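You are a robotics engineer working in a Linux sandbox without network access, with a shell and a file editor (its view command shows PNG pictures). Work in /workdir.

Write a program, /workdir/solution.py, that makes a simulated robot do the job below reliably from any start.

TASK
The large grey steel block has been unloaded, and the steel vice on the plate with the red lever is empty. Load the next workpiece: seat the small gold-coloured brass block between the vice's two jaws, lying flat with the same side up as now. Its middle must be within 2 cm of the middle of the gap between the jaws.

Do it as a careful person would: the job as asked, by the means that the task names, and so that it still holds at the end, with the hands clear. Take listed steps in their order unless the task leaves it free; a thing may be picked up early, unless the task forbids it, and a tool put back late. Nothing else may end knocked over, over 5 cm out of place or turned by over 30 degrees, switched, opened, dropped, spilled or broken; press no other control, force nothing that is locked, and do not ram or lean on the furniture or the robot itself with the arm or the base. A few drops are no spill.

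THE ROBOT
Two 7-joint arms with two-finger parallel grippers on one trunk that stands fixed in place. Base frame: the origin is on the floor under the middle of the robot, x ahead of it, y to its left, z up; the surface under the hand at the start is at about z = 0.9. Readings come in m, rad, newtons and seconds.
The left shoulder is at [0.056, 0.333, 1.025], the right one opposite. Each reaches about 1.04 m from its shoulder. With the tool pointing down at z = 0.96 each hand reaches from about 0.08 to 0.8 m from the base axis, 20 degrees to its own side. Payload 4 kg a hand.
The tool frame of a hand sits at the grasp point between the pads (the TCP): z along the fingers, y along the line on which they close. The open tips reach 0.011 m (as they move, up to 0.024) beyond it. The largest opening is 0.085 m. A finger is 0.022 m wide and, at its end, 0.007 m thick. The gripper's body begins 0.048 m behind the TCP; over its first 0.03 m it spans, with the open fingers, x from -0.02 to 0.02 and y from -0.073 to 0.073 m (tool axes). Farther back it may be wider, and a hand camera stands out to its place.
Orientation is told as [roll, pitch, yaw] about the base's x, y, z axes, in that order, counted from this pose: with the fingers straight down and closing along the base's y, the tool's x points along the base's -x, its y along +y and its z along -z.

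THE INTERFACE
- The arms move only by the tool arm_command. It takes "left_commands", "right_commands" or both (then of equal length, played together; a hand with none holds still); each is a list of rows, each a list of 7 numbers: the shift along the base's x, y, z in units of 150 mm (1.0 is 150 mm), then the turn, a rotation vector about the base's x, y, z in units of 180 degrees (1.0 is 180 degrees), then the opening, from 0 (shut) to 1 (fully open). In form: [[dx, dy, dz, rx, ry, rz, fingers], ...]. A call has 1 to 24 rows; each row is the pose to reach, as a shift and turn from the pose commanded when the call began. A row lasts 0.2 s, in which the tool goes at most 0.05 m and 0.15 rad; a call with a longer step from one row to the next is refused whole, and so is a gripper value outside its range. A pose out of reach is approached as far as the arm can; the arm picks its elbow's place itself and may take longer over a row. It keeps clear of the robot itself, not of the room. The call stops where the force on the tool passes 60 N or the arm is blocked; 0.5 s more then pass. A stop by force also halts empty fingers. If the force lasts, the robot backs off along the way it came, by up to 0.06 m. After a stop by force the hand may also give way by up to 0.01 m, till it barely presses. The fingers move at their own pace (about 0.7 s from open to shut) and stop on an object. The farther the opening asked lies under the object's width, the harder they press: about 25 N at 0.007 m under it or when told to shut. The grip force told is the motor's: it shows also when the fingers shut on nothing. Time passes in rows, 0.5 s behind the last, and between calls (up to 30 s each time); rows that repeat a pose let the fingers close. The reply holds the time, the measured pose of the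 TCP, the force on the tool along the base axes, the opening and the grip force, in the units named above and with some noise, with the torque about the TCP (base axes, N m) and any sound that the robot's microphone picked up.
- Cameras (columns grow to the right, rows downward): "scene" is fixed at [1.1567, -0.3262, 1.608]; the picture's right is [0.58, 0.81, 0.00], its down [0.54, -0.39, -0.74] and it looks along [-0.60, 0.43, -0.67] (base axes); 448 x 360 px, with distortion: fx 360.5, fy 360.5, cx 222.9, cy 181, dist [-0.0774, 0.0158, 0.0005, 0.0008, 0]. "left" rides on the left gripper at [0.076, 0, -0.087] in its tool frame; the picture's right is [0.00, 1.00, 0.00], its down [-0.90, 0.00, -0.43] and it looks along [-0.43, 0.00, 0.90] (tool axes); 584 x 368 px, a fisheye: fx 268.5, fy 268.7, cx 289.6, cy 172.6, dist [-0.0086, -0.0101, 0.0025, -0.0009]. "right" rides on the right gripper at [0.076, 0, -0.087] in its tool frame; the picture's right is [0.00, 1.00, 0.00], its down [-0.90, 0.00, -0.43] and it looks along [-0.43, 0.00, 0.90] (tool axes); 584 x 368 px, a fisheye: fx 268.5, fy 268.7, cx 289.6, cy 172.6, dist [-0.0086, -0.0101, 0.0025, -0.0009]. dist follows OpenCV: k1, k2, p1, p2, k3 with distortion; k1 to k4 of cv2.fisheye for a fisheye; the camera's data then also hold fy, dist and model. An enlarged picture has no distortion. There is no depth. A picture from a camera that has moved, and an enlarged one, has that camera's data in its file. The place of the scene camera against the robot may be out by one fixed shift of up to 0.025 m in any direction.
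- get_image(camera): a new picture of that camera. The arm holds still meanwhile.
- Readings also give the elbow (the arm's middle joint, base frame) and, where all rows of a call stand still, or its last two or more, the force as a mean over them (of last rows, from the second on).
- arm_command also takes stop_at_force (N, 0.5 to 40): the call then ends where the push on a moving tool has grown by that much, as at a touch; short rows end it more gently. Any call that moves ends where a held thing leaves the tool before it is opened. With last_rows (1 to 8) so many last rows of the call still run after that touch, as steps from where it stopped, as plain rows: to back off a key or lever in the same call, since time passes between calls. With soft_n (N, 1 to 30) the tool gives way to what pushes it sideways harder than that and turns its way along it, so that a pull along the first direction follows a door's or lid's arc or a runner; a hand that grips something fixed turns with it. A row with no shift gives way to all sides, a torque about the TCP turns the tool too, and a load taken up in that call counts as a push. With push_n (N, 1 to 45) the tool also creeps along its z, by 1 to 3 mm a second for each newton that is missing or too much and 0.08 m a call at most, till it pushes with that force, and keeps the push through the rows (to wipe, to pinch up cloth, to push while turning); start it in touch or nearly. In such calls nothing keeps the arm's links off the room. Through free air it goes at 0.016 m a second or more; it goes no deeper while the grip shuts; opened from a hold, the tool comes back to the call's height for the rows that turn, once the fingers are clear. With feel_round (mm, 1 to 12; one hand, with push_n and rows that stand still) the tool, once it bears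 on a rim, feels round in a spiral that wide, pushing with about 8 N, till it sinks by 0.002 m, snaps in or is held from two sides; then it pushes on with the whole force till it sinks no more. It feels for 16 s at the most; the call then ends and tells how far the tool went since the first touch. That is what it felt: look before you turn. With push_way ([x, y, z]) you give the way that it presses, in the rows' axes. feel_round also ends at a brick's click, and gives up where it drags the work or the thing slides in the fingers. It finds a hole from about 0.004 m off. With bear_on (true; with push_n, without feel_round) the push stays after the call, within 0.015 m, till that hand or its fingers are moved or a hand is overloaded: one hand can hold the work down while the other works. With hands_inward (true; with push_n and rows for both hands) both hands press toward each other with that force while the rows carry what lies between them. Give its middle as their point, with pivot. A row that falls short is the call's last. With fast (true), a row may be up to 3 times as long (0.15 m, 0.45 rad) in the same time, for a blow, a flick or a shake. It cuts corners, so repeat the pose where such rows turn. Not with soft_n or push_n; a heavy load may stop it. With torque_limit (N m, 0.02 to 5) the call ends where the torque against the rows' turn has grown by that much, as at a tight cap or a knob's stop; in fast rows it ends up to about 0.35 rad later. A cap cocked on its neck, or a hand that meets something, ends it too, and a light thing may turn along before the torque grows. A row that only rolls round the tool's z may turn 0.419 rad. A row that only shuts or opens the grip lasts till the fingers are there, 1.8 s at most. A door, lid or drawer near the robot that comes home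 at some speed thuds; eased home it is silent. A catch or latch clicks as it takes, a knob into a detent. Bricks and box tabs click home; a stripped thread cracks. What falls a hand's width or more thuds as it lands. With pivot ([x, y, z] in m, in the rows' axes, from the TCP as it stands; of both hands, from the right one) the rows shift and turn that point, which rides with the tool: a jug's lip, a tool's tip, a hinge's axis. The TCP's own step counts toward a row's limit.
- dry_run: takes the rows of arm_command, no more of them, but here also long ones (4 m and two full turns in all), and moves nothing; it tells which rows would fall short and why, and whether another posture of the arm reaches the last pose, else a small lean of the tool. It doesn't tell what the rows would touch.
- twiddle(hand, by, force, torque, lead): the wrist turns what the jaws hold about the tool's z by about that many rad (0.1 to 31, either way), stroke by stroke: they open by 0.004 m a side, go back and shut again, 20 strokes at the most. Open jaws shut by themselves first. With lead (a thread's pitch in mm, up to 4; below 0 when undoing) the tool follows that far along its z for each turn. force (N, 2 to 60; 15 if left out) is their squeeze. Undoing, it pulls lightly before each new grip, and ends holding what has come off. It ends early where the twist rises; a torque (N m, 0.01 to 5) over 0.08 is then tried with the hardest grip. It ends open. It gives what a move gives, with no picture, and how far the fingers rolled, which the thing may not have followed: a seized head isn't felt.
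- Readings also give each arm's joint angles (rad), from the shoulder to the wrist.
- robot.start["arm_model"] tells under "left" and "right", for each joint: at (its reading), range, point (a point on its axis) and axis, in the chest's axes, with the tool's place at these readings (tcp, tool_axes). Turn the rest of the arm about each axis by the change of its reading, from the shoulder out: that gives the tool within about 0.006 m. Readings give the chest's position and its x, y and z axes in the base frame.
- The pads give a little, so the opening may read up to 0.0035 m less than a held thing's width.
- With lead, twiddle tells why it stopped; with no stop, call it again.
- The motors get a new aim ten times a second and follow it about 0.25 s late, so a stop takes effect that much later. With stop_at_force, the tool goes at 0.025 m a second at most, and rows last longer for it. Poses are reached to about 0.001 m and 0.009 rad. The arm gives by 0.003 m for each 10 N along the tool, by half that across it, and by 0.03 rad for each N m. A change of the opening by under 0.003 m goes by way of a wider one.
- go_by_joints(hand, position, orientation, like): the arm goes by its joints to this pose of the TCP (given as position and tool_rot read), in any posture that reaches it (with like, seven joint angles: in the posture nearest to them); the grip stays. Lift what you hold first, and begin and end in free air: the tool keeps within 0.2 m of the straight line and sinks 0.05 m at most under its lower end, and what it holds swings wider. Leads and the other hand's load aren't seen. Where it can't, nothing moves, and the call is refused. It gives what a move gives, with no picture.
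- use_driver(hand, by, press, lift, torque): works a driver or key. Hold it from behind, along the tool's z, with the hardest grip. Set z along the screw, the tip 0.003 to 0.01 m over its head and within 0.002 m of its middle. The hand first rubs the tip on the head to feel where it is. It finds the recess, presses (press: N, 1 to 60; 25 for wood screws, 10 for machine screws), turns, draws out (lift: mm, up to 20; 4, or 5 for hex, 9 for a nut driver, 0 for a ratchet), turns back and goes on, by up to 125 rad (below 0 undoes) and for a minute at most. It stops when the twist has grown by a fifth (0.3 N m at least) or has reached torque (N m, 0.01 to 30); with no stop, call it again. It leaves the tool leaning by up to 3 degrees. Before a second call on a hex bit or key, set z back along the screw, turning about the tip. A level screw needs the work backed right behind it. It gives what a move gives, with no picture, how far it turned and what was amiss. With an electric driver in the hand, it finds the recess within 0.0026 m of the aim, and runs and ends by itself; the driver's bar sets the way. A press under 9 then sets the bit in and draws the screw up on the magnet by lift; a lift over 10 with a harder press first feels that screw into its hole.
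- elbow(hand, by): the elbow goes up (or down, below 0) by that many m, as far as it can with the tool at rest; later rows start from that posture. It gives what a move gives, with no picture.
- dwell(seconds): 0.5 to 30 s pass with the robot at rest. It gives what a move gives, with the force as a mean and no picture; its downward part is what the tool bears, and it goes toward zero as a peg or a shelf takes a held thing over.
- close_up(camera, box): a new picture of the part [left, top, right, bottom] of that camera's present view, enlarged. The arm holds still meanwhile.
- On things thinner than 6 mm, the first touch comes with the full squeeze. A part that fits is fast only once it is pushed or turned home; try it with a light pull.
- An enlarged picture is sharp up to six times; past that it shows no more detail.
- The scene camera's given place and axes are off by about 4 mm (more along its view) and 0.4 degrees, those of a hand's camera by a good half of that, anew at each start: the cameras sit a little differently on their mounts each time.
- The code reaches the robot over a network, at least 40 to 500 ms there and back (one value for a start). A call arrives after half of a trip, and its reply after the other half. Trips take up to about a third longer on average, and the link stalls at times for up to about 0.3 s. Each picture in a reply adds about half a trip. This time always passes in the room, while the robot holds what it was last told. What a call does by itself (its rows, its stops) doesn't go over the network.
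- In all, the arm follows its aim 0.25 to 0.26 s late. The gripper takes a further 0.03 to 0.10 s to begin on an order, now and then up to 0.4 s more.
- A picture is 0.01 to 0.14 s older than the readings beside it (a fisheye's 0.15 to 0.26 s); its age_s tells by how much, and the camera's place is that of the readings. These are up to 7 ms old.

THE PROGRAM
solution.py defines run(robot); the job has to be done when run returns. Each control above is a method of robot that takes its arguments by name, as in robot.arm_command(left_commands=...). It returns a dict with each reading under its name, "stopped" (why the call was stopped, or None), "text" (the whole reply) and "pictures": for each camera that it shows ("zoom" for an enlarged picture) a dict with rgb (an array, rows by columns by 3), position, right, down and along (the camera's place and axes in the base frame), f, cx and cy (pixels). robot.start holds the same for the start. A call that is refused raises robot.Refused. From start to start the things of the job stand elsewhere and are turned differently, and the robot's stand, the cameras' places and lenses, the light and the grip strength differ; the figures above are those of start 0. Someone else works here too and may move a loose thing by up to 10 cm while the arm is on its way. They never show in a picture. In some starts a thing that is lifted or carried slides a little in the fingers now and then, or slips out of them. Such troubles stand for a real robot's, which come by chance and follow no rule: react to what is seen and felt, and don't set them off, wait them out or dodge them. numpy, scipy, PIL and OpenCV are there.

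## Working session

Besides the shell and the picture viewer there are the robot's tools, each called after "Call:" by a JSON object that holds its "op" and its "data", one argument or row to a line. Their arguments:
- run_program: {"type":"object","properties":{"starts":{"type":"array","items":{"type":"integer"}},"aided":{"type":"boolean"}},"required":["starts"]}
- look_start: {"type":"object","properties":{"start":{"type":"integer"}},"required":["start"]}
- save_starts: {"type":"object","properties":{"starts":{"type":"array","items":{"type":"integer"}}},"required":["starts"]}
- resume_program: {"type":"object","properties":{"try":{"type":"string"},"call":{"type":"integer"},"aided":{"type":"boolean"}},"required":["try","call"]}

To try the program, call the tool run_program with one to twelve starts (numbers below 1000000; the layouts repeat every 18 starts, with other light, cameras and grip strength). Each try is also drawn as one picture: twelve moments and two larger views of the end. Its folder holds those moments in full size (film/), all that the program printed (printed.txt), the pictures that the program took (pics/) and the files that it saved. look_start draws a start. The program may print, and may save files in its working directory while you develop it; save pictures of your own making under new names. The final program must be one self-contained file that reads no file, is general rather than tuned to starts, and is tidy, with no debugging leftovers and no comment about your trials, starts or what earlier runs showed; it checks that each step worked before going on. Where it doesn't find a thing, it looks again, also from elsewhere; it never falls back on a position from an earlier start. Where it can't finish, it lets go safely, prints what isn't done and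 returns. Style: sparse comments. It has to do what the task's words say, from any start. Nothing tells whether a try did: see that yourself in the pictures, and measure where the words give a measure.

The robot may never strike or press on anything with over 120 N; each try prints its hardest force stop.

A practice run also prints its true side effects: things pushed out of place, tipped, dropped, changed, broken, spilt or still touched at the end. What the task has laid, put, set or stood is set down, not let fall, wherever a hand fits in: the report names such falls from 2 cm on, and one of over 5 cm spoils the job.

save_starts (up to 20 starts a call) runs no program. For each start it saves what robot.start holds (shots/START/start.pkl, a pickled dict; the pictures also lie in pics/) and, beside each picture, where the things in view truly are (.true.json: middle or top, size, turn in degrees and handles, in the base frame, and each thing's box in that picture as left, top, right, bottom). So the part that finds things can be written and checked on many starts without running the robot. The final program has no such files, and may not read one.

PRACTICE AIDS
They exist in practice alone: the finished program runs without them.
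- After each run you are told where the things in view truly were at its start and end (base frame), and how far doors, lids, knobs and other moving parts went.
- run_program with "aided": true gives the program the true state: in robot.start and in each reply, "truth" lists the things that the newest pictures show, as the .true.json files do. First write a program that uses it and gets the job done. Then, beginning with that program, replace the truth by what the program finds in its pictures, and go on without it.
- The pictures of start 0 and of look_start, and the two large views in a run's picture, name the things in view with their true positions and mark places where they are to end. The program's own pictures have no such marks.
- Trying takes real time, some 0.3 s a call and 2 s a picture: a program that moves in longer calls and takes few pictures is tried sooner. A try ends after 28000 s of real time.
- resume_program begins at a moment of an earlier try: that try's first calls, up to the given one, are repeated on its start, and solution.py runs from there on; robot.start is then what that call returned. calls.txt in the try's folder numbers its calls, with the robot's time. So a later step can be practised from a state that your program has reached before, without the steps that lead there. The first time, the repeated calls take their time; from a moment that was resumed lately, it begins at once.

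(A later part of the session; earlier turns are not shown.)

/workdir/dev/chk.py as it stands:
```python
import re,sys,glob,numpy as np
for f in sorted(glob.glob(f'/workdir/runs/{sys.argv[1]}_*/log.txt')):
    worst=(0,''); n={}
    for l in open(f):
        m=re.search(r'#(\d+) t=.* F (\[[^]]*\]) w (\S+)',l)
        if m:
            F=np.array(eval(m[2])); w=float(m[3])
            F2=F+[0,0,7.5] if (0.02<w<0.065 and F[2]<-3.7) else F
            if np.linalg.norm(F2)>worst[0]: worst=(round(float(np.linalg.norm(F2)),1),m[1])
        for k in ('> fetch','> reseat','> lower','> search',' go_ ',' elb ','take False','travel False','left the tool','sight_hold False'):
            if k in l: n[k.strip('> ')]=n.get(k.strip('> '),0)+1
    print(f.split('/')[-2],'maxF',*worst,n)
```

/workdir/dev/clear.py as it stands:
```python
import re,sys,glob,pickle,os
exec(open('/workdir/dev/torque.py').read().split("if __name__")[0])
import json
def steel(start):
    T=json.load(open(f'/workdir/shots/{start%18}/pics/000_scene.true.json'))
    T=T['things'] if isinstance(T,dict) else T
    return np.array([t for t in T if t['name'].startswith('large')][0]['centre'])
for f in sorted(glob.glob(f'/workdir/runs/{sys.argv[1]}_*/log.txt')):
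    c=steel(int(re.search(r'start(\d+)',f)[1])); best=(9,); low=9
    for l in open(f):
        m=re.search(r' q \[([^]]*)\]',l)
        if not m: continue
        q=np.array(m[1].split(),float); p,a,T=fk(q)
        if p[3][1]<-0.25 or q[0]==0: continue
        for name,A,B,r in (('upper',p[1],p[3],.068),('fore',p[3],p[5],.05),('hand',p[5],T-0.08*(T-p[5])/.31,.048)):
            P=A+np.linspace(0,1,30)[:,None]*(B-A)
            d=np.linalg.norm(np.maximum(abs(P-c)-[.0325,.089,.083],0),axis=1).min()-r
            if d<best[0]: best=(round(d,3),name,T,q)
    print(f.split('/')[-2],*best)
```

```bash
cd /workdir; ls; ls dev; wc -l dev/final.py; cat dev/final.py | sed -n 1,330p
```

```text
dev
pics
runs
shots
solution.py
start0
aided.py
base.py
blockerr.pkl
cam.py
chk.py
clear.py
exp1.py
exp2.py
exp3.py
exp4.py
final.py
final_v1.py
final_v2.py
final_v3.py
final_v4.py
lib.py
lib2.py
mont.py
motion.py
o26.png
o29.png
o30.png
ov.py
plantest.py
rec.py
swiv.py
t1.py
t10.py
t11.py
t12.py
t13.py
t14.py
t15.py
t16.py
t17.py
t18.py
t19.py
t2.py
t20.py
t21.py
t22.py
t23.py
t24.py
t25.py
t26.py
t27.py
t28.py
t29.py
t3.py
t30.py
t4.py
t5.py
t6.py
t7.py
t8.py
t9.py
torque.py
tqlog.py
vision.py
wrap.py
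976 dev/final.py
"""Seats the brass block on the ledges of the vice's two jaws.

A pose of the hand is [x, y, z, azimuth, tilt]: the fingers close level, and lean from straight down
toward the azimuth. A place of a thing is [x, y, z, yaw, pitch, roll].
"""
import itertools
from collections import namedtuple

import cv2
import numpy as np
from scipy.optimize import minimize
from scipy.spatial.transform import Rotation

UP = np.array([0.0, 0.0, 1.0])
BENCH = 0.9
LEDGE = BENCH + 0.112
BRASS = np.array([0.060, 0.050, 0.030])
WEIGHT = 8500 * 9.81 * BRASS.prod()
STEEL = np.array([0.178, 0.065, 0.166])

HOME = np.array([0.36, 0.1, 1.22, 0.0, 0.15])
OPEN = 0.085
SPARE = 0.024
HOVER = 0.06
CARRY = 0.018
GLIDE = 0.0065
NOSE_UP = np.radians(1.5)
FLAT, ON_SIDE, ON_END = np.radians([[0, 0], [0, 90], [90, 0]])
SAME_FACE = 0.2
SKEW = np.radians(1.8)  # Turned this little, a block that fits between the teeth bears on both ledges.

CELL = 0.003
GRID = np.pad(np.moveaxis(np.mgrid[0.1:1.25:CELL, -0.7:0.7:CELL], 0, -1), ((0, 0), (0, 0), (0, 1)))

Fit = namedtuple('Fit', 'score place')
Box = namedtuple('Box', 'x y yaw length width top')
Plan = namedtuple('Plan', 'cost pick put width')
NOTHING = Fit(0.0, None)


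class Unfinished(Exception):
    pass


# Geometry

def mm(*values):
    return np.array(values) / 1000


def wrap(angle):
    return (angle + np.pi) % (2 * np.pi) - np.pi


def heading(angle):
    angle = np.asarray(angle, float)
    return np.stack([np.cos(angle), np.sin(angle), np.zeros_like(angle)], -1)


def frame(places):
    return Rotation.from_euler('ZYX', np.asarray(places)[..., 3:]).as_matrix()


def placed(points, place):
    return place[:3] + points @ frame(place).T


def tool_axes(azimuth, tilt):
    ahead, tilt = heading(azimuth), np.asarray(tilt, float)[..., None]
    z = np.sin(tilt) * ahead - np.cos(tilt) * UP
    x = np.cos(tilt) * ahead + np.sin(tilt) * UP
    return np.stack([x, np.cross(z, x), z], -1)


def lowest_grip(tilt):
    return 0.021 * np.cos(tilt) + 0.011 * np.abs(np.sin(tilt)) + 0.003


def raised(pose, by):
    return pose + [0, 0, by, 0, 0]


def line(start, end, turn=(0.0, 1.0), count=12):
    share = np.linspace(0, 1, count)[:, None]
    turned = np.clip((share - turn[0]) / (turn[1] - turn[0]), 0, 1)
    return start + (end - start) * np.hstack([share] * 3 + [turned] * 2)


def ramp(value, good, bad):
    return np.maximum(0.0, (value - good) / (bad - good)) ** 2


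def every_yaw(point, count, span=2 * np.pi, stance=FLAT):
    return np.array([[*point, yaw, *stance] for yaw in np.linspace(0, span, count, endpoint=False)])


def extent(stance):
    """Length, width and height of the brass block at that pitch and roll."""
    return np.abs(frame([0, 0, 0, 0, *stance]).round()) @ BRASS


def grip_floor(block):
    """A tall block is gripped higher up, so that it hangs steady."""
    return BENCH + max(0.0, extent(block[4:])[2] / 2 - 0.02)


def best_of(fits):
    return max(fits, key=lambda fit: fit.score, default=NOTHING)


def first_place(fits, least_score):
    return next((fit.place for fit in fits if fit.score > least_score), None)


# Shapes of the things

class Shape:
    """Points along a thing's edges, with the normals of the two faces that meet there."""

    def __init__(self, edges, spacing, brightness=1.0, yellowness=1.0):
        self.weights = np.float32([brightness, yellowness] * 2)
        rows = []
        for start, end, *faces in np.array(edges, float):
            length = np.linalg.norm(end - start)
            count = max(2, round(length / spacing))
            rows += [[start + (end - start) * (k + 0.5) / count, (end - start) / length, *faces] for k in range(count)]
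        rows = np.array(rows)
        self.points, self.tangents, self.faces = rows[:, 0], rows[:, 1], rows[:, 2:]


def box_edges(size, centre=(0, 0, 0), top_only=False):
    edges = []
    for along, first, second in np.eye(3)[[[0, 1, 2], [1, 0, 2], [2, 0, 1]]]:
        for one, two in itertools.product((first, -first), (second, -second)):
            middle = centre + (one + two) * size / 2
            if two[2] > 0 or not top_only:
                edges.append([middle - along * size / 2, middle + along * size / 2, one, two])
    return edges


def gap_edges():
    """The ledges, the far jaw's face and the slot in the bed, as seen over the near jaw."""
    half = [(mm(28.4, 0, 0), mm(28.4, 62.5, 0)), (mm(-28.4, 24, 0), mm(-28.4, 55, 0)),
            (mm(28.4, 24, -27), mm(28.4, 60, -27)), (mm(-10, 21.5, -27), mm(25, 21.5, -27)),
            (mm(28.4, 62.5, -1), mm(28.4, 62.5, -26)), (mm(28.4, 62.5, -2), mm(28.4, 62.5, -25))]
    return [[start * side, end * side, UP, UP] for start, end in half for side in ([1, 1, 1], [1, -1, 1])]


def gripper_outline(gap):
    half = gap / 2
    sections = [(0.012, (half, half + 0.008), 0.016), (0.013, (half, half + 0.024), -0.028),
                (0.02, (0.012, half / 2 + 0.054), -0.06), (0.02, (half / 2 + 0.054,), -0.085)]
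    finger = np.array([[side * x, y, z] for x, ys, z in sections for y in ys for side in (1, -1)])
    body = np.array(list(itertools.product((0.012, -0.03), (0.03, -0.03), (-0.048, -0.085))))
    return [finger, finger * [1, -1, 1], body]


# The vice's frame has its origin midway between the ledges, with x across the gap.
LEVER = mm(-41, -170, -88)
VICE_HULL = [(mm(0, 0, 3), 0.10, 0.125), (mm(0, 0, -20), 0.148, 0.125),
             (mm(13, 20, -82), 0.18, 0.21), (mm(-20, -140, -55), 0.08, 0.14)]
VICE_EDGES = Shape(box_edges(mm(15, 125, 27), mm(35.9, 0, -13.5)) + box_edges(mm(15, 125, 27), mm(-35.9, 0, -13.5))
                   + box_edges(mm(140, 125, 50), mm(0, 0, -52)) + box_edges(mm(174, 206, 20), mm(13, 20, -92))
                   + box_edges(mm(57, 43, 0), mm(0, 0, -27), top_only=True), 0.014)
GAP_EDGES = Shape(gap_edges(), 0.004)
STEEL_EDGES = Shape(box_edges(STEEL), 0.02)
BRASS_EDGES = Shape(box_edges(BRASS), 0.006)
BRASS_RIM = Shape(box_edges(mm(60, 49.5, 30), top_only=True), 0.004, brightness=0.0, yellowness=1.5)
BRASS_CORE = np.mgrid[-0.4:0.4:5j, -0.4:0.4:5j, -0.4:0.4:4j].reshape(3, 10, 10).T * BRASS
BRASS_TOP = np.mgrid[-0.46:0.46:110j, -0.45:0.45:90j, 0.5:0.5:1j][..., 0].T * BRASS


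# Seeing

def blurred(image, sigma):
    return cv2.GaussianBlur(image, (0, 0), sigma)


class View:
    def __init__(self, picture, shift=0.0):
        self.picture = picture
        self.origin = np.array(picture['position'], float) + shift
        self.axes = np.array([picture[key] for key in ('right', 'down', 'along')], float)
        rgb = picture['rgb'].astype(np.float32)
        lit = rgb[(rgb.min(2) > 25) & (rgb.max(2) < 240)]
        self.rgb = rgb / np.median(lit / lit.mean(1, keepdims=True), axis=0)
        self.glare = cv2.blur(rgb[..., 1], (3, 3)) > max(215, rgb[..., 1].max() - 10)
        self.clear = np.pad(np.ones(np.subtract(rgb.shape[:2], 4), np.float32), 2)
        if picture.get('model') == 'fisheye':
            rows, columns = np.indices(self.clear.shape)
            self.clear[np.hypot(columns - picture['cx'], rows - picture['cy']) > 1.02 * picture['f']] = 0
        self.slopes = {}

    def project(self, points):
        picture = self.picture
        x, y, z = np.moveaxis((points - self.origin) @ self.axes.T, -1, 0)
        k = picture.get('dist')
        if picture.get('model') == 'fisheye':
            radius = np.hypot(x, y) + 1e-9
            angle = np.minimum(np.arctan2(radius, z), 1.5)
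            scale = angle * np.polyval([*k[::-1], 1], angle ** 2) / radius
        else:
            scale = 1 / np.maximum(z, 1e-3)
            if k is not None:
                scale = scale * np.polyval([k[4], k[1], k[0], 1], np.minimum((x ** 2 + y ** 2) * scale ** 2, 1))
        return np.stack([picture['cx'] + picture['f'] * scale * x,
                         picture['cy'] + picture.get('fy', picture['f']) * scale * y], -1).astype(np.float32)

    def sample(self, image, points):
        return cv2.remap(image.astype(np.float32), self.project(points), None, cv2.INTER_LINEAR)

    def hide(self, points):
        cv2.fillConvexPoly(self.clear, cv2.convexHull(self.project(points).astype(np.int32)), 0)

    def slope(self, blur):
        """Gradients of brightness and of yellowness, as a share of the brightness round about."""
        if blur not in self.slopes:
            grey = self.rgb.mean(2)
            image = blurred(np.dstack([grey, self.rgb[..., 0] - self.rgb[..., 2]]), blur)
            scale = blur / 8 / (blurred(grey, 4 + 2 * blur) + 30)
            self.slopes[blur] = np.dstack([cv2.Sobel(image, -1, 1, 0), cv2.Sobel(image, -1, 0, 1)]) * scale[..., None]
        return self.slopes[blur]

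    def match(self, shape, places, blur):
        """How well the shape's visible edges lie on the picture's, from 0 to 1, for each place."""
        axes = frame(places).transpose(0, 2, 1)
        points = shape.points @ axes + places[:, None, :3]
        pixels = self.project(points)
        way = self.project(points + 0.001 * shape.tangents @ axes) - pixels
        x, y = np.split(way / (np.linalg.norm(way, axis=-1, keepdims=True) + 1e-9), 2, -1)
        dx, dy = np.split(cv2.remap(self.slope(blur), pixels, None, cv2.INTER_CUBIC) * shape.weights, 2, -1)
        edge = np.maximum(0, np.linalg.norm(dx * y - dy * x, axis=-1) - np.linalg.norm(dx * x + dy * y, axis=-1))
        eye = np.einsum('mij,mj->mi', axes, self.origin - places[:, :3])
        facing = np.einsum('mj,nfj->mnf', eye, shape.faces) - np.einsum('nj,nfj->nf', shape.points, shape.faces)
        seen = (facing.max(-1) > 0) * cv2.remap(self.clear, pixels, None, cv2.INTER_LINEAR)
        return (seen * edge / (edge + 0.06)).sum(1) / np.maximum(seen.sum(1), 0.4 * len(shape.points))

    def shortlist(self, shape, places, blur, count):
        scores = [self.match(shape, part, blur) for part in np.array_split(places, len(places) // 2000 + 1)]
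        return places[np.argsort(-np.concatenate(scores))[:count]]

    def fit(self, shape, places, spread, coarse):
        """Searches round the given places and polishes on ever sharper pictures; coarse is the first blur, in m."""
        places, free = np.atleast_2d(places), np.diag(spread)[np.nonzero(spread)]
        free[:, :3] = free[:, :3] @ frame(places[0] * [1, 1, 1, 1, 0, 0]).T
        pixels = coarse * self.picture['f'] / np.linalg.norm(places[:, :3].mean(0) - self.origin)
        blurs = sorted({max(1.0, round(2 * share * pixels) / 2) for share in (1, 0.4, 0.13)}, reverse=True)
        scatter = np.random.default_rng(0).normal(size=(2000 // len(places), len(free))) @ free
        tries = np.vstack([places, *(places[:, None] + scatter)])
        steps = 0.02 * np.vstack([np.zeros(len(free)), np.eye(len(free)), -np.eye(len(free))])

        def loss(move, place, blur):
            scores = -100 * self.match(shape, place + (move + steps) @ free, blur)
            return scores[0], np.subtract(*np.split(scores[1:], 2)) / 0.04

        def polish(place, blur):
            result = minimize(loss, steps[0], args=(place, blur), method='L-BFGS-B', jac=True,
                              bounds=[(-2, 2)] * len(free), options={'maxfun': 40})
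            return Fit(-result.fun / 100, place + result.x @ free)

        fits = []
        for blur in blurs:
            starts = [fit.place for fit in fits] + list(self.shortlist(shape, tries, blur, 2))
            fits = [polish(place, blur) for place in starts]
        return best_of(fits)

    def patches(self, mask, height):
        """Middles and areas of a mask's patches, taken to lie at that height."""
        plan = (self.sample(mask * self.clear, GRID + height * UP) > 0.5).astype(np.uint8)
        _, _, stats, middles = cv2.connectedComponentsWithStats(cv2.dilate(plan, np.ones((3, 3))))
        return [(GRID[0, 0] + [row * CELL, column * CELL, height], area * CELL ** 2)
                for (column, row), area in zip(middles[1:], stats[1:, cv2.CC_STAT_AREA])]

    def gold(self):
        red, green, blue = cv2.split(blurred(self.rgb, 0.8))
        return (red - blue > 0.17 * red + 6) & (green - blue > 0.55 * (red - blue)) & (green < 1.08 * red)

    def red(self):
        red, green, blue = cv2.split(self.rgb)
        return (red > 1.6 * np.maximum(green, blue) + 12) & (green - blue < 0.25 * (red - blue))

    def marks(self, block):
        """The fine scratches and stains on the block's upper face, with the shading taken out."""
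        grey = np.log(self.sample(blurred(self.picture['rgb'].mean(2), 1.0), placed(BRASS_TOP, block)) + 10)
        return blurred(grey, 0.7) - blurred(grey, 2.0)


def likeness(marks, others):
    """Correlates the marks of two faces, either way round, trusting least where one shows a shadow's edge."""
    scores = []
    for turned in (others, others[::-1, ::-1]):
        weight = (blurred(marks ** 2 + turned ** 2, 5.0) + 2e-5) ** -1.5
        scores.append(cv2.matchTemplate(marks * weight, (turned * weight)[2:-2, 2:-2], cv2.TM_CCOEFF_NORMED).max())
    return max(scores)


def fit_brass(view, shape, places, spread, coarse):
    fit = view.fit(shape, places, spread, coarse)
    core = placed(BRASS_CORE, fit.place)
    golden = view.sample((view.gold() | view.glare) * view.clear, core).sum()
    return Fit(fit.score * golden / max(view.sample(view.clear, core).sum(), 30), fit.place)


def find_brass(view, stances=(FLAT, ON_SIDE, ON_END)):
    fits = []
    for stance in stances:
        height = extent(stance)[2]
        for middle, area in view.patches(view.gold(), BENCH + 0.8 * height):
            if 0.0006 < area < 0.012:
                places = every_yaw(middle - 0.3 * height * UP, 12, np.pi, stance)
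                fits.append(fit_brass(view, BRASS_EDGES, places, [0.008, 0.008, 0.002, 0.12, 0, 0], 0.003))
    return best_of(fits)


def find_brass_on(view, vice):
    """Finds a block that lies anyhow on a jaw or in the gap."""
    patches = [(area, middle) for middle, area in view.patches(view.gold(), LEDGE + 0.02)
               if area > 0.001 and np.linalg.norm(middle - vice[:3]) < 0.08]
    if not patches:
        return NOTHING
    middle = max(patches, key=lambda patch: patch[0])[1]
    scatter = np.random.default_rng(0).normal(size=(40000, 6)) * [0.006, 0.006, 0.008, 0.3, 0.7, 0.3]
    places = view.shortlist(BRASS_EDGES, scatter + [*middle[:2], LEDGE + 0.008, vice[3], 0, 0], 10.0, 12)
    return best_of(fit_brass(view, BRASS_EDGES, place, [0.004] * 3 + [0.12] * 3, 0.003) for place in places)


def find_vice(view):
    fits = []
    for middle, area in view.patches(view.red(), LEDGE + LEVER[2]):
        if 0.0003 < area < 0.0028:
```

```bash
cd /workdir; sed -n 330,660p dev/final.py
```

```text
        if 0.0003 < area < 0.0028:
            places = every_yaw(middle, 90)
            places[:, :3] -= frame(places) @ LEVER
            fits.append(view.fit(VICE_EDGES, places, [0.008, 0.008, 0.003, 0.04, 0, 0], 0.005))
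    return best_of(fits)


def find_steel(view):
    spots = GRID[::5, ::5].reshape(-1, 3) + (BENCH + STEEL[2] / 2) * UP
    spots = spots[view.sample(view.clear, spots[:, None])[:, 0] > 0]
    places = every_yaw(np.zeros(3), 15, np.pi)[:, None] + np.pad(spots, ((0, 0), (0, 3)))
    return best_of(view.fit(STEEL_EDGES, part, [0.005, 0.005, 0.002, 0.08, 0, 0], 0.004)
                   for part in np.split(view.shortlist(STEEL_EDGES, places.reshape(-1, 6), 4.0, 32), 8))


def room_on_bench(views):
    """For each cell of the grid, how far it is to the nearest thing: the bare bench shows no edges."""
    taken = np.zeros(GRID.shape[:2], bool)
    for view in views:
        edges = np.linalg.norm(view.slope(1.0), axis=2) * cv2.erode(view.clear, np.ones((21, 21)))
        taken |= view.sample(edges, GRID + (BENCH + 0.01) * UP) > 0.07
    return CELL * cv2.distanceTransform((~taken).astype(np.uint8), cv2.DIST_L2, 5)


# Moving

class Arm:
    def __init__(self, robot, side):
        self.robot, self.side = robot, side
        self.sign = 1 if side == 'left' else -1
        model = robot.start['arm_model'][side]
        shoulder, elbow, wrist = np.array(model['point'])[[1, 3, 5]]
        self.shoulder = shoulder + robot.start['chest position']
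        self.upper, self.fore, self.hand = np.linalg.norm(
            [elbow - shoulder, wrist - elbow, model['tcp'] - wrist], axis=1)
        self.gap = OPEN
        self.read(robot.start)
        self.camera = View(robot.start['pictures'][side])
        self.camera.origin = (self.camera.origin - self.position) @ self.axes
        self.camera.axes = self.camera.axes @ self.axes
        self.camera_shift = np.zeros(3)

    def read(self, reply):
        side = self.side
        self.position = np.array(reply[side + '_position'])
        self.axes = Rotation.from_euler('xyz', reply[side + '_tool_rot']).as_matrix() * [-1, 1, -1]
        self.elbow = np.array(reply[side + '_elbow'])
        self.joints = reply[side + '_joint angles']
        self.force = np.array(reply[side + '_contact_force'])
        self.width = reply[side + '_grip_width']
        azimuth = self.unwound(self.position, np.arctan2(self.axes[0, 1], -self.axes[1, 1]))
        self.pose = np.array([*self.position, azimuth, np.arctan2(self.axes[2, 0], -self.axes[2, 2])])
        return reply['stopped'] is None

    def bearing(self, point):
        away = np.asarray(point)[..., :2] - self.shoulder[:2]
        return np.arctan2(away[..., 1], away[..., 0])

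    def unwound(self, point, azimuth):
        return self.bearing(point) + wrap(azimuth - self.bearing(point))

    def command(self, rows, **options):
        rows = [[*map(float, row), self.gap / OPEN] for row in rows]
        return self.read(self.robot.arm_command(**{self.side + '_commands': rows}, **options))

    def follow(self, path, step=0.035, **options):
        path = np.vstack([self.pose, path])
        moves = np.diff(path, axis=0)
        effort = np.maximum(np.linalg.norm(moves[:, :3], axis=1), 0.3 * np.linalg.norm(moves[:, 3:], axis=1))
        along = np.concatenate([[0], np.cumsum(effort + 1e-9)])
        calls = int(np.ceil(along[-1] / (18 * step)))
        count = int(np.ceil(along[-1] / calls / step))
        pace = np.cumsum([1] if count == 1 else [0.3, 0.7] + [1] * (count - 2) + [0.7, 0.3])
        for call in range(calls):
            marks = (call + pace / pace[-1]) * along[-1] / calls
            poses = np.column_stack([np.interp(marks, along, column) for column in path.T])
            turns = Rotation.from_matrix(tool_axes(poses[:, 3], poses[:, 4]) @ self.axes.T).as_rotvec()
            rows = list(np.hstack([(poses[:, :3] - self.position) / 0.15, turns / np.pi]))
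            if not self.command(rows + rows[-1:] * 2, **options) or not self.near(poses[-1]):
                return False
        return True

    def near(self, pose):
        return np.linalg.norm(self.position - pose[:3]) < 0.015 and np.abs(self.pose - pose)[3:].max() < 0.06

    def rise(self, by):
        heights = np.linspace(0, by, int(by / 0.03) + 2)[1:]
        return self.command([[0, 0, height / 0.15, 0, 0, 0] for height in heights])

    def go_home(self):
        """Goes up, and then by the joints into the posture with the elbow high and the wrist untwisted."""
        self.rise(max(0.0, HOME[2] - self.position[2]))
        like = [float(-self.sign * self.bearing(HOME)), 0.4, 0.0, 1.3, 0.0, 1.0, 0.0]
        angles = Rotation.from_matrix(tool_axes(*HOME[3:]) * [-1, 1, -1]).as_euler('xyz')
        return self.position[2] > HOME[2] - 0.06 and self.read(self.robot.go_by_joints(
            hand=self.side, position=HOME[:3].tolist(), orientation=angles.tolist(), like=like))

    def twisted(self):
        return abs(self.joints[4]) > 1.4 and abs(self.joints[6]) > 1.8

    def park(self):
        place = np.array([0.28, 0.54 * self.sign, 1.24])
        azimuth = self.pose[3] + self.bearing(place) - self.bearing(self.position)
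        return self.follow([raised(self.pose, max(0.0, 1.2 - self.pose[2])), [*place, azimuth, 0.0]])

    def lift_elbow(self, outward=0.9):
        """Lifts an elbow that has swung too far, either way, round the line from shoulder to wrist."""
        reach = self.position - self.hand * self.axes[:, 2] - self.shoulder
        side = np.cross(UP, reach)
        swivel = np.arctan2(*np.array([self.sign * side, np.cross(reach, side) / np.linalg.norm(reach)])
                            @ (self.elbow - self.shoulder))
        if not -0.9 < swivel < (outward if self.elbow[2] > 1.3 else 0.15):
            self.read(self.robot.elbow(hand=self.side, by=0.1))

    def grip(self, gap):
        self.gap = min(OPEN, gap)
        self.command([np.zeros(6)])

    def holding(self):
        return self.gap == 0 and self.width > 0.02

    def carry(self, path, step):
        """Moves with the block; false if it has fallen, or has slid down so that the bench bears it."""
        return self.follow(path, step) and self.holding() and self.force[2] < -WEIGHT / 2

    def look(self):
        view = View(self.robot.get_image(camera=self.side)['pictures'][self.side], self.axes @ self.camera_shift)
        for points in gripper_outline(self.width):
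            view.hide(self.position + points @ self.axes.T)
        return view

    def zoom(self, points, margin):
        pixels = self.camera.project((points - self.position) @ self.axes)
        size = self.camera.clear.shape[::-1]
        half = min(np.ptp(pixels, axis=0).max() / 2 + margin, min(size) / 2)
        middle = np.clip((pixels.min(0) + pixels.max(0)) / 2, half, np.subtract(size, half))
        box = [int(value) for value in (*(middle - half), *(middle + half))]
        return View(self.robot.close_up(camera=self.side, box=box)['pictures']['zoom'], self.axes @ self.camera_shift)


class Planner:
    """Weighs poses by the room that a row of balls along the arm has, and by how awkward they are."""

    def __init__(self, arm):
        self.arm = arm
        self.boxes = [Box(0, 0, 0, 0.1, 0.1, 2.0), Box(0.15, -0.48 * arm.sign, 0, 0.45, 0.36, 2.0)]
        self.room = np.ones(GRID.shape[:2])
        self.vice = self.tilt = None
        self.failed_grasps = []

    def set_vice(self, place):
        self.vice = place
        tilts = np.radians(np.arange(54, 70, 1.0))
        costs = [self.cost([self.at_vice(0, lift, tilt) for lift in (0, 0.02)], near_vice=True).max()
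                 + 0.02 * np.degrees(tilt) for tilt in tilts]
        self.tilt = tilts[np.argmin(costs)]

    def grasp(self, point, azimuth, tilt, floor=BENCH, back=0.0):
        point = np.array([*point[:2], floor + lowest_grip(tilt)]) - (back + 0.004 * np.sin(tilt)) * heading(azimuth)
        return np.array([*point, self.arm.unwound(point, azimuth), tilt])

    def at_vice(self, across, lift, tilt=None):
        point = placed(np.array([across, 0, 0]), self.vice)
        return self.grasp(point, self.vice[3] + SKEW, tilt or self.tilt, LEDGE + lift)

    def gate(self):
        return self.at_vice(-0.16, BENCH + CARRY - LEDGE)

    def balls(self, poses, gap):
        arm, half = self.arm, gap / 2
        hand = np.array([
            [0, half + 0.004, 0.003, 0.012], [0, -half - 0.004, 0.003, 0.012],
            [0, half + 0.012, -0.03, 0.016], [0, -half - 0.012, -0.03, 0.016],
            [0, half / 2 + 0.033, -0.063, 0.021], [0, -half / 2 - 0.033, -0.063, 0.021],
            [0, 0, -0.075, 0.028], [0, 0, -0.115, 0.042], [-0.034, 0, -0.103, 0.027], [0.08, 0, -0.105, 0.035],
            [0.055, 0.025, -0.165, 0.032], [0.055, -0.025, -0.165, 0.032],
            [0, 0, -0.16, 0.048], [0, 0, -0.21, 0.05], [0, 0, -0.26, 0.055]])
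        axes = tool_axes(poses[:, 3], poses[:, 4])
        wrist = poses[:, :3] - arm.hand * axes[:, :, 2]
        reach = np.linalg.norm(wrist - arm.shoulder, axis=1, keepdims=True)
        out = (wrist - arm.shoulder) / reach
        over = UP - out * out[:, 2:]
        over /= np.linalg.norm(over, axis=1, keepdims=True)
        # A hand that leans inward swings the elbow outward and down.
        swing = poses[:, 3] - arm.bearing(wrist)
        swivel = np.maximum(0, -1.2 * arm.sign * np.sin(swing) * np.sin(poses[:, 4]))[:, None]
        over = np.cos(swivel) * over + arm.sign * np.sin(swivel) * np.cross(over, out)
        along = np.clip((arm.upper ** 2 - arm.fore ** 2 + reach ** 2) / (2 * reach), 0, arm.upper)
        elbow = arm.shoulder + along * out + np.sqrt(arm.upper ** 2 - along ** 2) * over
        share = np.linspace(0, 1, 7)[:, None]
        centres = np.concatenate([
            poses[:, None, :3] + np.einsum('nij,kj->nki', axes, hand[:, :3]),
            wrist[:, None] + share * (elbow - wrist)[:, None],
            arm.shoulder + (0.3 + 0.7 * share) * (elbow - arm.shoulder)[:, None]], 1)
        radii = np.concatenate([hand[:, 3], [0.072] * 7, [0.082] * 7])
        bend = np.arccos(np.clip(np.sum((wrist - elbow) * axes[:, :, 2], 1) / arm.fore, -1, 1))
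        return centres, radii, reach[:, 0], bend, np.abs(swing)

    def cost(self, poses, gap=OPEN, loaded=False, near_vice=False):
        poses = np.atleast_2d(poses)
        centres, radii, reach, bend, swing = self.balls(poses, gap)
        if loaded:
            # The block may lie against something, so its ball grows as it leaves its first place.
            moved = np.linalg.norm(poses[:, :2] - poses[0, :2], axis=1)
            centres = np.concatenate([centres, poses[:, None, :3] + 0.015 * UP], 1)
            radii = np.column_stack([np.tile(radii, (len(poses), 1)), np.minimum(moved, 0.04)])
        boxes = list(self.boxes)
        if self.vice is not None and not near_vice:
            for middle, length, width in VICE_HULL:
                x, y, top = placed(middle, self.vice)
                boxes.append(Box(x, y, self.vice[3], length, width, top))
        room = np.ones(len(poses))
        for box in boxes:
            away = centres - [box.x, box.y, box.top]
            out = np.stack([np.abs(away @ heading(box.yaw)) - box.length / 2,
                            np.abs(away @ heading(box.yaw + np.pi / 2)) - box.width / 2, away[..., 2]], -1)
            room = np.minimum(room, (np.linalg.norm(np.maximum(out, 0), axis=-1) - radii).min(1))
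        cells = np.clip(((centres - GRID[0, 0]) / CELL)[..., :2].astype(int), 0, np.subtract(self.room.shape, 1))
        low = np.sqrt(np.maximum(0, radii ** 2 - np.maximum(0, centres[..., 2] - BENCH - 0.045) ** 2))
        beside = np.where(low > 0, self.room[cells[..., 0], cells[..., 1]] - low, 1.0).min(1)
        return (ramp(room, 0.045, 0.008) + 0.6 * np.minimum(1.5, ramp(beside, 0.025, 0.0))
                + ramp(reach, 0.68, 0.722) + ramp(reach, 0.38, 0.29) + ramp(bend, 1.7, 2.0)
                + ramp(swing, 1.7, 2.7) + ramp(swing * np.sin(poses[:, 4]), 0.2, 1.3))

    def route(self, start, end, gap=OPEN, loaded=False):
        best = (np.inf, None)
        lifts = (0.0, 0.02, 0.045) if loaded else (0.0, 0.04, 0.08, 0.12, 0.16, 0.2)
        for lift, turn in itertools.product(lifts, ((0, 1), (0.4, 1), (0, 0.6))):
            height = min(start[2], end[2]) + lift
            first, last = (raised(pose, max(0.0, height - pose[2])) for pose in (start, end))
            path = np.vstack([line(start, first, count=4), line(first, last, turn, 21), line(last, end, count=4)])
            costs = self.cost(path, gap, loaded)
            cost = costs.max() + 0.2 * costs.mean() + (4 if loaded else 0.5) * lift + 0.02 * (turn != (0, 1))
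            if cost < best[0]:
                best = (cost, path)
        return best

    def lookouts(self, point):
        poses = [[*(point - 0.15 * tool_axes(azimuth, tilt)[:, 2]), azimuth, tilt]
                 for azimuth in self.arm.bearing(point) + np.array([0, -0.5, 0.5]) for tilt in (0.75, 0.35)]
        costs = self.cost(poses)
        return [np.array(poses[k]) for k in np.argsort(costs, kind='stable')[:3] if costs[k] < 1]

    def grasp_cost(self, grasps, width):
        grasps = np.atleast_2d(grasps)
        failures = sum((np.abs(grasps - failed) < [0.012, 0.012, 1, 0.15, 0.1]).all(1) for failed in self.failed_grasps)
        return 0.5 * failures + np.maximum(*(self.cost(raised(grasps, lift), width + SPARE) for lift in (0, HOVER)))

    def loading(self, block):
        """The leaning grasp that reaches the vice."""
        grasps = np.array([self.grasp(block, block[3] + turn, self.tilt) for turn in (0, np.pi)])
        costs = self.grasp_cost(grasps, BRASS[1]) + np.minimum(1.5, ramp(self.balls(grasps, OPEN)[4], 0.6, 1.1))
        pick = grasps[np.argmin(costs)]
        way = self.cost(line(raised(pick, CARRY), self.gate()), BRASS[1], loaded=True).max()
        return Plan(max(costs.min(), way), pick, None, BRASS[1])

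    def rolling(self, block):
        """The quarter turn on the spot that brings the block's own top side further up."""
        plans, size, top = [], extent(block[4:]), frame(block)[:, 2]
        for quarter, (first, last) in itertools.product(range(4), np.radians([[62, -28], [-28, 62]])):
            azimuth, width = block[3] + quarter * np.pi / 2, size[1 - quarter % 2]
            rising = np.sign(last - first) * heading(azimuth)
            if top @ rising > 0.5 or top[2] < -0.5:
                middle = block[:3] + (lowest_grip(last) - size[quarter % 2] / 2) * rising
                pick, put = (self.grasp(middle + 0.004 * np.sin(tilt) * heading(azimuth), azimuth, tilt, floor)
                             for tilt, floor in ((first, grip_floor(block)), (last, BENCH)))
                plans.append(Plan(self.grasp_cost([pick, put], width).max(), pick, put, width))
        return min(plans, key=lambda plan: plan.cost)

    def staging_spots(self, block, yaws):
        for across, aside, yaw in itertools.product(np.arange(0.17, 0.36, 0.03), np.arange(-0.16, 0.09, 0.04), yaws):
            point = placed(np.array([-across, aside * self.arm.sign, 0]), self.vice)
            yield np.array([*point[:2], block[2], self.vice[3] + yaw * self.arm.sign, *block[4:]])

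    def plan(self, block):
        """Loads or rights the block where it lies, or else moves it to a spot where that can be done."""
        upright = frame(block)[2, 2] > 0.5
        step = self.loading if upright else self.rolling
        direct = step(block)
        if direct.cost < 0.7:
            return direct
        yaws = np.add.outer([0, np.pi], [-0.25, 0, 0.25, 0.5]).ravel() if upright else np.arange(12) * np.pi / 6
        spots = [(step(spot).cost, spot) for spot in self.staging_spots(block, yaws)]
        floor, options = grip_floor(block), []
        for quarter, lean, back in itertools.product(range(4), np.radians(np.arange(-24, 61, 12)), (0.0, 0.011)):
            width, turn = extent(block[4:])[1 - quarter % 2], quarter * np.pi / 2
            pick = self.grasp(block, block[3] + turn, lean, floor, back)
            first = self.grasp_cost(pick, width)[0]
            puts = [self.grasp(spot, spot[3] + turn, lean, floor, back) for _, spot in spots]
            for (later, _), put, second in zip(spots, puts, self.grasp_cost(puts, width)):
                total = first + second + later + 0.03 * abs(put[3] - pick[3]) + 0.1 * abs(lean - 0.4) + 25 * back
                options.append((total, Plan(max(first, second, later), pick, put, width)))
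        plans = [(direct.cost - 0.25, direct)]
        for total, plan in sorted(options, key=lambda option: option[0])[:40]:
            way = self.route(raised(plan.pick, CARRY), raised(plan.put, CARRY), plan.width, loaded=True)[0]
            plans.append((total + max(0.0, way - plan.cost), plan._replace(cost=max(plan.cost, way))))
        return min(plans, key=lambda option: option[0])[1]


# The job

class Job:
    def __init__(self, robot):
        self.robot = robot
        self.arm = Arm(robot, 'left')
        self.planner = Planner(self.arm)
        self.offset = self.level = None
        self.top = UP
        self.marks = self.top_marks = None
        self.least_likeness = SAME_FACE

    def do(self):
        block = self.survey()
        self.measure_vice()
        for _ in range(100):
            if block is None:
                block = self.search()
            if self.seated(block):
                return self.leave_vice()
            block = self.reseat(block) if block[2] > BENCH + 0.06 else self.fetch(block)
        raise Unfinished('it did not stay seated in any attempt')

    def travel(self, pose, gap=OPEN):
        """Takes the empty hand to a pose; through a tight place it creeps, and stops at a touch."""
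        arm = self.arm
        self.leave_vice()
        arm.gap = min(OPEN, gap)
        for blocked in (False, True):
            if blocked or arm.twisted():
                arm.go_home()
            cost, path = self.planner.route(arm.pose, pose, gap)
```

```bash
cd /workdir; sed -n 660,980p dev/final.py
```

```text
            cost, path = self.planner.route(arm.pose, pose, gap)
            if arm.follow(path, **({'stop_at_force': 10} if cost > 0.9 else {})):
                arm.lift_elbow()
                return True
        return False

    def over_vice(self):
        if self.planner.vice is None:
            return False
        across, aside, _ = (self.arm.position - self.planner.vice[:3]) @ frame(self.planner.vice)
        return across > -0.14 and abs(aside) < 0.06 and LEDGE < self.arm.position[2] < LEDGE + 0.075

    def leave_vice(self):
        if self.over_vice():
            self.arm.follow([raised(self.arm.pose, 0.02), self.planner.at_vice(-0.17, 0.06)])

    def scene(self):
        return View(self.robot.get_image(camera='scene')['pictures']['scene'])

    def overviews(self):
        """Looks over the bench from high up: the middle from near to far, then the sides."""
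        for x, y, azimuth, tilt in (HOME[[0, 1, 3, 4]], (0.5, 0.04, 0, 0.3), (0.63, 0.04, 0, 0.85),
                                    (0.6, 0.25, 0.4, 0.7), (0.55, -0.12, -0.7, 0.7)):
            self.travel(np.array([x, y, HOME[2], azimuth, tilt]))
            yield self.arm.look()

    def survey(self):
        arm, planner = self.arm, self.planner
        if not (Arm(self.robot, 'right').park() and arm.go_home()):
            raise Unfinished('the arms did not get to their first poses')
        overviews = self.overviews()
        views = list(itertools.islice(overviews, 3))
        scene = self.scene()
        more_for_steel, more_for_vice = itertools.tee(overviews)

        steel = first_place(map(find_steel, itertools.chain(views, more_for_steel)), 0.47)
        if steel is not None:
            planner.boxes.append(Box(*steel[[0, 1, 3]], *STEEL[:2], BENCH + STEEL[2]))

        vice = first_place(map(find_vice, itertools.chain(views[::-1], [scene], more_for_vice)), 0.33)
        if vice is None:
            raise Unfinished('the vice with the red lever was not found')
        planner.set_vice(vice)

        block = first_place((best_of(find_brass(view, [FLAT]) for view in group) for group in (views, [scene])), 0.42)
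        if block is not None:
            for view in views:
                view.hide(placed(1.3 * BRASS_EDGES.points, block))
        planner.room = room_on_bench(views)
        return block

    def measure_vice(self):
        """Measures the gap with the hand turned as it will be for loading, so that the camera's errors cancel."""
        arm, planner = self.arm, self.planner
        for across, lift in ((-0.10, 0.06), (-0.07, 0.08), (-0.13, 0.09)):
            if self.travel(planner.at_vice(across, lift)) and self.sight_gap([0.009, 0.009, 0.005, 0.03, 0, 0], 0.003):
                break
        else:
            raise Unfinished('the empty gap between the jaws was not seen')
        for across, lift in ((-0.01, 0.016), (-0.04, 0.028)):
            arrived = arm.follow([planner.at_vice(across, lift)], step=0.02)
            if arrived and self.sight_gap([0.002, 0.002, 0.002, 0.01, 0, 0], 0.001):
                return
        raise Unfinished('the gap between the jaws could not be measured')

    def sight_gap(self, spread, coarse):
        arm, vice = self.arm, self.planner.vice
        fit = arm.zoom(placed(GAP_EDGES.points, vice), 25).fit(GAP_EDGES, vice, spread, coarse)
        if fit.score < 0.55 or abs(fit.place[2] - LEDGE) > 0.015:
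            return False
        # The known height of the ledges tells how far the camera sits off along its view.
        along = arm.axes @ arm.camera.axes[2]
        shift = along * (LEDGE - fit.place[2]) / along[2]
        arm.camera_shift += shift @ arm.axes
        self.planner.vice = fit.place + [*shift, 0, 0, 0]
        return True

    def oriented(self, fit):
        """The place of a fit, turned so that the block's own top side faces the way it is thought to."""
        if fit.score < 0.42:
            return None
        place = fit.place.copy()
        if frame(place)[:, 2] @ self.top < 0:
            place[5 if frame(place)[2, 2] > 0.5 else 3] += np.pi
        self.top = frame(place)[:, 2]
        return place

    def spot(self):
        return self.oriented(find_brass(self.arm.look()))

    def spot_near(self, point):
        """Looks from where the hand is, then from other sides: a lamp's glare can hide the block."""
        block = self.spot()
        for pose in self.planner.lookouts(point):
            if block is None and self.travel(pose):
                block = self.spot()
        return block

    def search(self):
        vice = self.planner.vice
        if self.offset is not None and self.travel(self.planner.at_vice(-0.07, 0.05)):
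            block = self.inspect_vice(vice + [0, 0, BRASS[2] / 2, SKEW, 0, 0])
            if block is not None:
                return block
        for view in self.overviews():
            for fit in map(find_brass, (view, self.scene())):
                if fit.score > 0.42:
                    return self.oriented(fit)
        raise Unfinished('the brass block was not found on the bench')

    def fetch(self, block):
        """Picks the block off the bench and takes it on. Returns its place afterwards, if that was seen."""
        arm, planner = self.arm, self.planner
        cost, pick, put, width = planner.plan(block)
        if cost > 3:
            raise Unfinished('there is no room for the hand at the brass block')
        if not self.travel(raised(pick, HOVER), width + SPARE):
            planner.failed_grasps.append(pick)
            return block
        seen = self.spot_near(block[:3])
        if seen is None:
            return None
        turn = wrap(2 * (seen[3] - block[3])) / 2
        if np.linalg.norm(seen[:2] - block[:2]) > 0.012 or abs(turn) > 0.12 or np.any(seen[4:] != block[4:]):
            return seen
        pick = pick + [*(seen - block)[:2], 0, turn, 0]
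        hovering = np.linalg.norm(arm.position - pick[:3] - HOVER * UP) < 0.025
        if not ((hovering or self.travel(raised(pick, HOVER), width + SPARE)) and self.take(pick, width)):
            planner.failed_grasps.append(pick)
        elif put is None:
            return self.load(seen)
        else:
            top = self.top @ arm.axes
            if arm.carry([raised(pick, CARRY)], step=0.015):
                arm.follow(planner.route(arm.pose, raised(put, CARRY), width, loaded=True)[1], step=0.025)
            # A block that slipped may not have turned with the hand.
            self.top = arm.axes @ top + 0.4 * self.top
        return self.put_down()

    def take(self, pick, width):
        arm = self.arm
        if not arm.follow([raised(pick, 0.04), pick], step=0.005, stop_at_force=6):
            return False
        arm.grip(0)
        return -0.005 < arm.width - width < 0.008

    def let_go(self):
        """Sets a held block on the bench under the hand, opens the fingers and lifts them clear."""
        arm = self.arm
        if arm.holding():
            self.leave_vice()
        if arm.holding() and not self.over_vice():
            drop = arm.position[2] - self.planner.grasp(arm.position, *arm.pose[3:])[2]
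            if drop > 0.045:
                arm.follow([raised(arm.pose, 0.04 - drop)], step=0.025)
                drop = 0.04
            if arm.holding():
                arm.follow([raised(arm.pose, -drop - 0.008)], step=0.002, stop_at_force=5)
        arm.grip(arm.width + SPARE if arm.holding() else OPEN)
        if arm.position[2] < LEDGE:
            arm.rise(HOVER)

    def put_down(self):
        self.let_go()
        if self.over_vice():
            return self.inspect_vice(self.held())
        return self.spot_near(np.array([*self.arm.position[:2], BENCH + BRASS[2] / 2]))

    def held(self):
        arm = self.arm
        return np.array([*(arm.position + arm.axes @ self.offset), arm.pose[3], self.level - arm.pose[4], 0])

    def hold(self, block):
        self.offset = (block[:3] - self.arm.position) @ self.arm.axes
        self.level = self.arm.pose[4] + block[4]

    def sight_hold(self):
        """Measures how the block sits in the fingers; false if it is gone or has slid too far to be seated."""
        arm, planner = self.arm, self.planner
        if not arm.holding():
            return False
        view = arm.zoom(placed(BRASS_RIM.points, self.held()), 30)
        fit = fit_brass(view, BRASS_RIM, self.held(), [0.005, 0.002, 0.012, 0.008, 0.12, 0], 0.002)
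        if fit.score < 0.5:
            return False
        self.hold(fit.place)
        self.marks = view.marks(fit.place)
        slid = np.linalg.norm(self.seating(0, 0)[:3] - planner.at_vice(0, 0)[:3])
        return slid < 0.013 and abs(self.level - planner.tilt) < 0.17

    def seating(self, across, lift, nose_up=0.0):
        """The pose that brings the held block to that place over the ledges."""
        vice = self.planner.vice
        middle = placed(np.array([across, 0, lift + BRASS[2] / 2]), vice)
        azimuth, tilt = self.arm.unwound(middle, vice[3] + SKEW), self.level + nose_up
        return np.array([*(middle - tool_axes(azimuth, tilt) @ self.offset), azimuth, tilt])

    def off_seat(self, block):
        vice = self.planner.vice
        return (block[:3] - vice[:3]) @ frame(vice) - BRASS[2] / 2 * UP

    def seated(self, block):
        across, aside, lift = self.off_seat(block)
        return np.hypot(across, aside) < 0.012 and abs(lift) < 0.003 and np.hypot(*block[4:]) < 0.045

    def same_side_up(self):
        """A block that fell may have rolled over: the marks on its upper face tell."""
        if self.top_marks is None:
            self.top_marks = self.marks
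        score = likeness(self.top_marks, self.marks)
        same = score > self.least_likeness
        # The other face need only look more like the first one than this face does.
        self.least_likeness = SAME_FACE if same else score
        self.top = UP if same else -UP
        return same

    def load(self, block):
        arm = self.arm
        self.hold(block)
        if (self.sight_hold() and self.same_side_up() and arm.carry([raised(arm.pose, CARRY)], step=0.015)
                and arm.carry([self.planner.gate()], step=0.025) and self.sight_hold()
                and arm.follow([self.seating(-0.16, 0.012, NOSE_UP)], step=0.025)):
            return self.seat()
        return self.put_down()

    def seat(self):
        arm = self.arm
        aims = [0.0005, 0.0015, -0.0005, 0.0025, -0.0015, 0.0005]
        for _ in range(12):
            if not self.sight_hold():
                break
            if abs(self.off_seat(self.held())[0]) > 0.004:
                self.glide()
            elif self.lower(aims[0]):
                _, _, lift = self.off_seat(self.held())
                if abs(self.held()[4]) < 0.035 and (abs(lift) < 0.0015 or len(aims) == 1):
                    arm.grip(arm.width + SPARE)
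                    return self.inspect_vice(self.held())
                aims = aims[1:] or aims
                arm.follow([self.seating(aims[0], GLIDE, NOSE_UP)], step=0.005)
        return self.put_down()

    def glide(self):
        """Comes in just over the near jaw: at full reach the arm sags under the block, and the jaw then bears it."""
        arm = self.arm
        across = self.off_seat(self.held())[0]
        arm.lift_elbow(outward=0.15)
        way = [self.seating(across, 0.012, NOSE_UP), self.seating(max(across, -0.11), 0.009, NOSE_UP)]
        if not arm.follow(way, step=0.02):
            return
        way = [self.seating(max(across, -0.08), GLIDE, NOSE_UP), self.seating(0, GLIDE, NOSE_UP)]
        if not arm.follow(way, step=0.005, stop_at_force=7) and arm.holding():
            across = self.off_seat(self.held())[0]
            if abs(across) > 0.004:
                arm.follow([self.seating(across - 0.025, 0.015, NOSE_UP)], step=0.01)

    def lower(self, aim):
        """Centres the block just over the ledges and lowers it till it touches."""
        arm = self.arm
        for _ in range(5):
            goal = self.seating(aim, 0.002)
            goal[2] = min(goal[2], arm.position[2])
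            across, error = self.off_seat(self.held())[0], np.abs(goal - arm.pose)
            centred = abs(across - aim) < 0.0004 and error[2] < 0.0015 and error[3:].max() < 0.008
            if centred or np.hypot(*arm.force[:2]) > 6:
                break
            if not arm.follow([goal], step=0.005):
                return False
        arm.follow([raised(arm.pose, -0.018)], step=0.0012, stop_at_force=6)
        return self.sight_hold()

    def inspect_vice(self, guess):
        """Draws the open hand back and measures how the block lies there."""
        arm, planner = self.arm, self.planner
        arm.gap = max(arm.gap, BRASS[1] + SPARE)
        arm.follow([raised(arm.pose, 0.02)], step=0.015)
        views, fits = [], []
        for across, lift in ((-0.03, 0.04), (-0.07, 0.07)):
            arm.follow([planner.at_vice(across + min(0, self.off_seat(guess)[0]), lift)], step=0.02)
            views.append(arm.zoom(placed(BRASS_EDGES.points, guess), 50))
            fits.append(fit_brass(views[-1], BRASS_RIM, guess, [0.006, 0.003, 0.006, 0.03, 0.25, 0.02], 0.002))
            if fits[-1].score > 0.55 and self.seated(fits[-1].place):
                return fits[-1].place
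        best = best_of(fits)
        if best.score < 0.6:
            best = best_of(find_brass_on(view, planner.vice) for view in views)
        return best.place if best.score > 0.5 else self.spot_near(planner.gate()[:3])

    def reseat(self, block):
        """Takes hold of a block that lies askew on the vice, and draws it out toward its higher end."""
        arm, planner = self.arm, self.planner
        along, sideways, _ = frame(block).T
        slope = -np.clip(block[4], -0.8, 0.8) * along
        floor = LEDGE + max(self.off_seat(block)[2], -0.006)
        pick = planner.grasp(block[:3] + 0.018 * slope, np.arctan2(-sideways[0], sideways[1]), planner.tilt, floor)
        arm.gap = OPEN
        self.take(pick, BRASS[1])
        if not arm.holding():
            arm.grip(OPEN)
            return self.inspect_vice(block)
        self.hold(block)
        arm.follow([arm.pose + [*(0.05 * slope + 0.008 * UP), 0, 0]], step=0.005)
        return self.seat()


def run(robot):
    job = Job(robot)
    try:
        job.do()
        print('The brass block is seated between the jaws.')
    except (Unfinished, robot.Refused) as reason:
        print(f'Not done: the brass block is not seated in the vice ({reason}).')
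        try:
            job.let_go()
            job.leave_vice()
        except robot.Refused:
            print('The hand could not be moved clear.')
```

```bash
cd /workdir/dev; timeout 250 python chk.py 025 2>&1 | tail -30; timeout 250 python clear.py 025 2>&1 | tail -30; ls ../runs | tail
```

```text
025_start118 maxF 3.6 43 {'go_': 1, 'fetch': 2, 'lower': 2}
025_start119 maxF 10.0 22 {'go_': 1, 'fetch': 5, 'left the tool': 2, 'lower': 1}
025_start120 maxF 3.5 22 {'go_': 1, 'fetch': 2, 'lower': 1}
025_start121 maxF 2.7 42 {'go_': 1, 'fetch': 2, 'elb': 1, 'lower': 1}
025_start122 maxF 3.9 55 {'go_': 1, 'fetch': 3, 'left the tool': 1, 'lower': 1}
025_start123 maxF 5.3 46 {'go_': 2, 'fetch': 6, 'left the tool': 1, 'lower': 1}
025_start124 maxF 3.8 23 {'go_': 1, 'fetch': 3, 'lower': 1}
025_start125 maxF 4.4 52 {'go_': 1, 'fetch': 3, 'lower': 1}
025_start126 maxF 3.2 19 {'go_': 1, 'fetch': 2, 'lower': 1}
025_start118 0.049 upper [0.899 0.001 1.034] [ 0.625  0.974  0.623  0.878 -0.801  0.45   0.349]
025_start119 0.045 fore [0.683 0.204 0.924] [ 0.658  0.618  0.487  2.039 -0.058 -0.368 -0.309]
025_start120 0.054 upper [0.896 0.002 1.039] [ 0.6    0.942  0.522  0.916 -0.691  0.384  0.314]
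025_start121 0.052 upper [0.947 0.001 1.035] [ 0.375  1.031 -0.009  0.792  0.431  0.192 -0.45 ]
025_start122 0.05 upper [0.9   0.051 1.032] [ 0.272  0.906 -0.141  0.902  0.288  0.403 -0.206]
025_start123 0.039 upper [0.899 0.    1.035] [ 0.745  1.065  1.031  0.894  1.85  -0.597 -2.606]
025_start124 0.049 upper [0.897 0.001 1.031] [ 0.407  0.927  0.021  0.887  0.178  0.349 -0.239]
025_start125 0.053 upper [ 0.896 -0.001  1.035] [ 0.571  0.939  0.436  0.897 -0.515  0.382  0.19 ]
025_start126 0.042 hand [0.365 0.136 0.927] [-0.19   0.115 -0.737  2.328  0.037  0.314  0.131]
024_start117
025_start118
025_start119
025_start120
025_start121
025_start122
025_start123
025_start124
025_start125
025_start126
```

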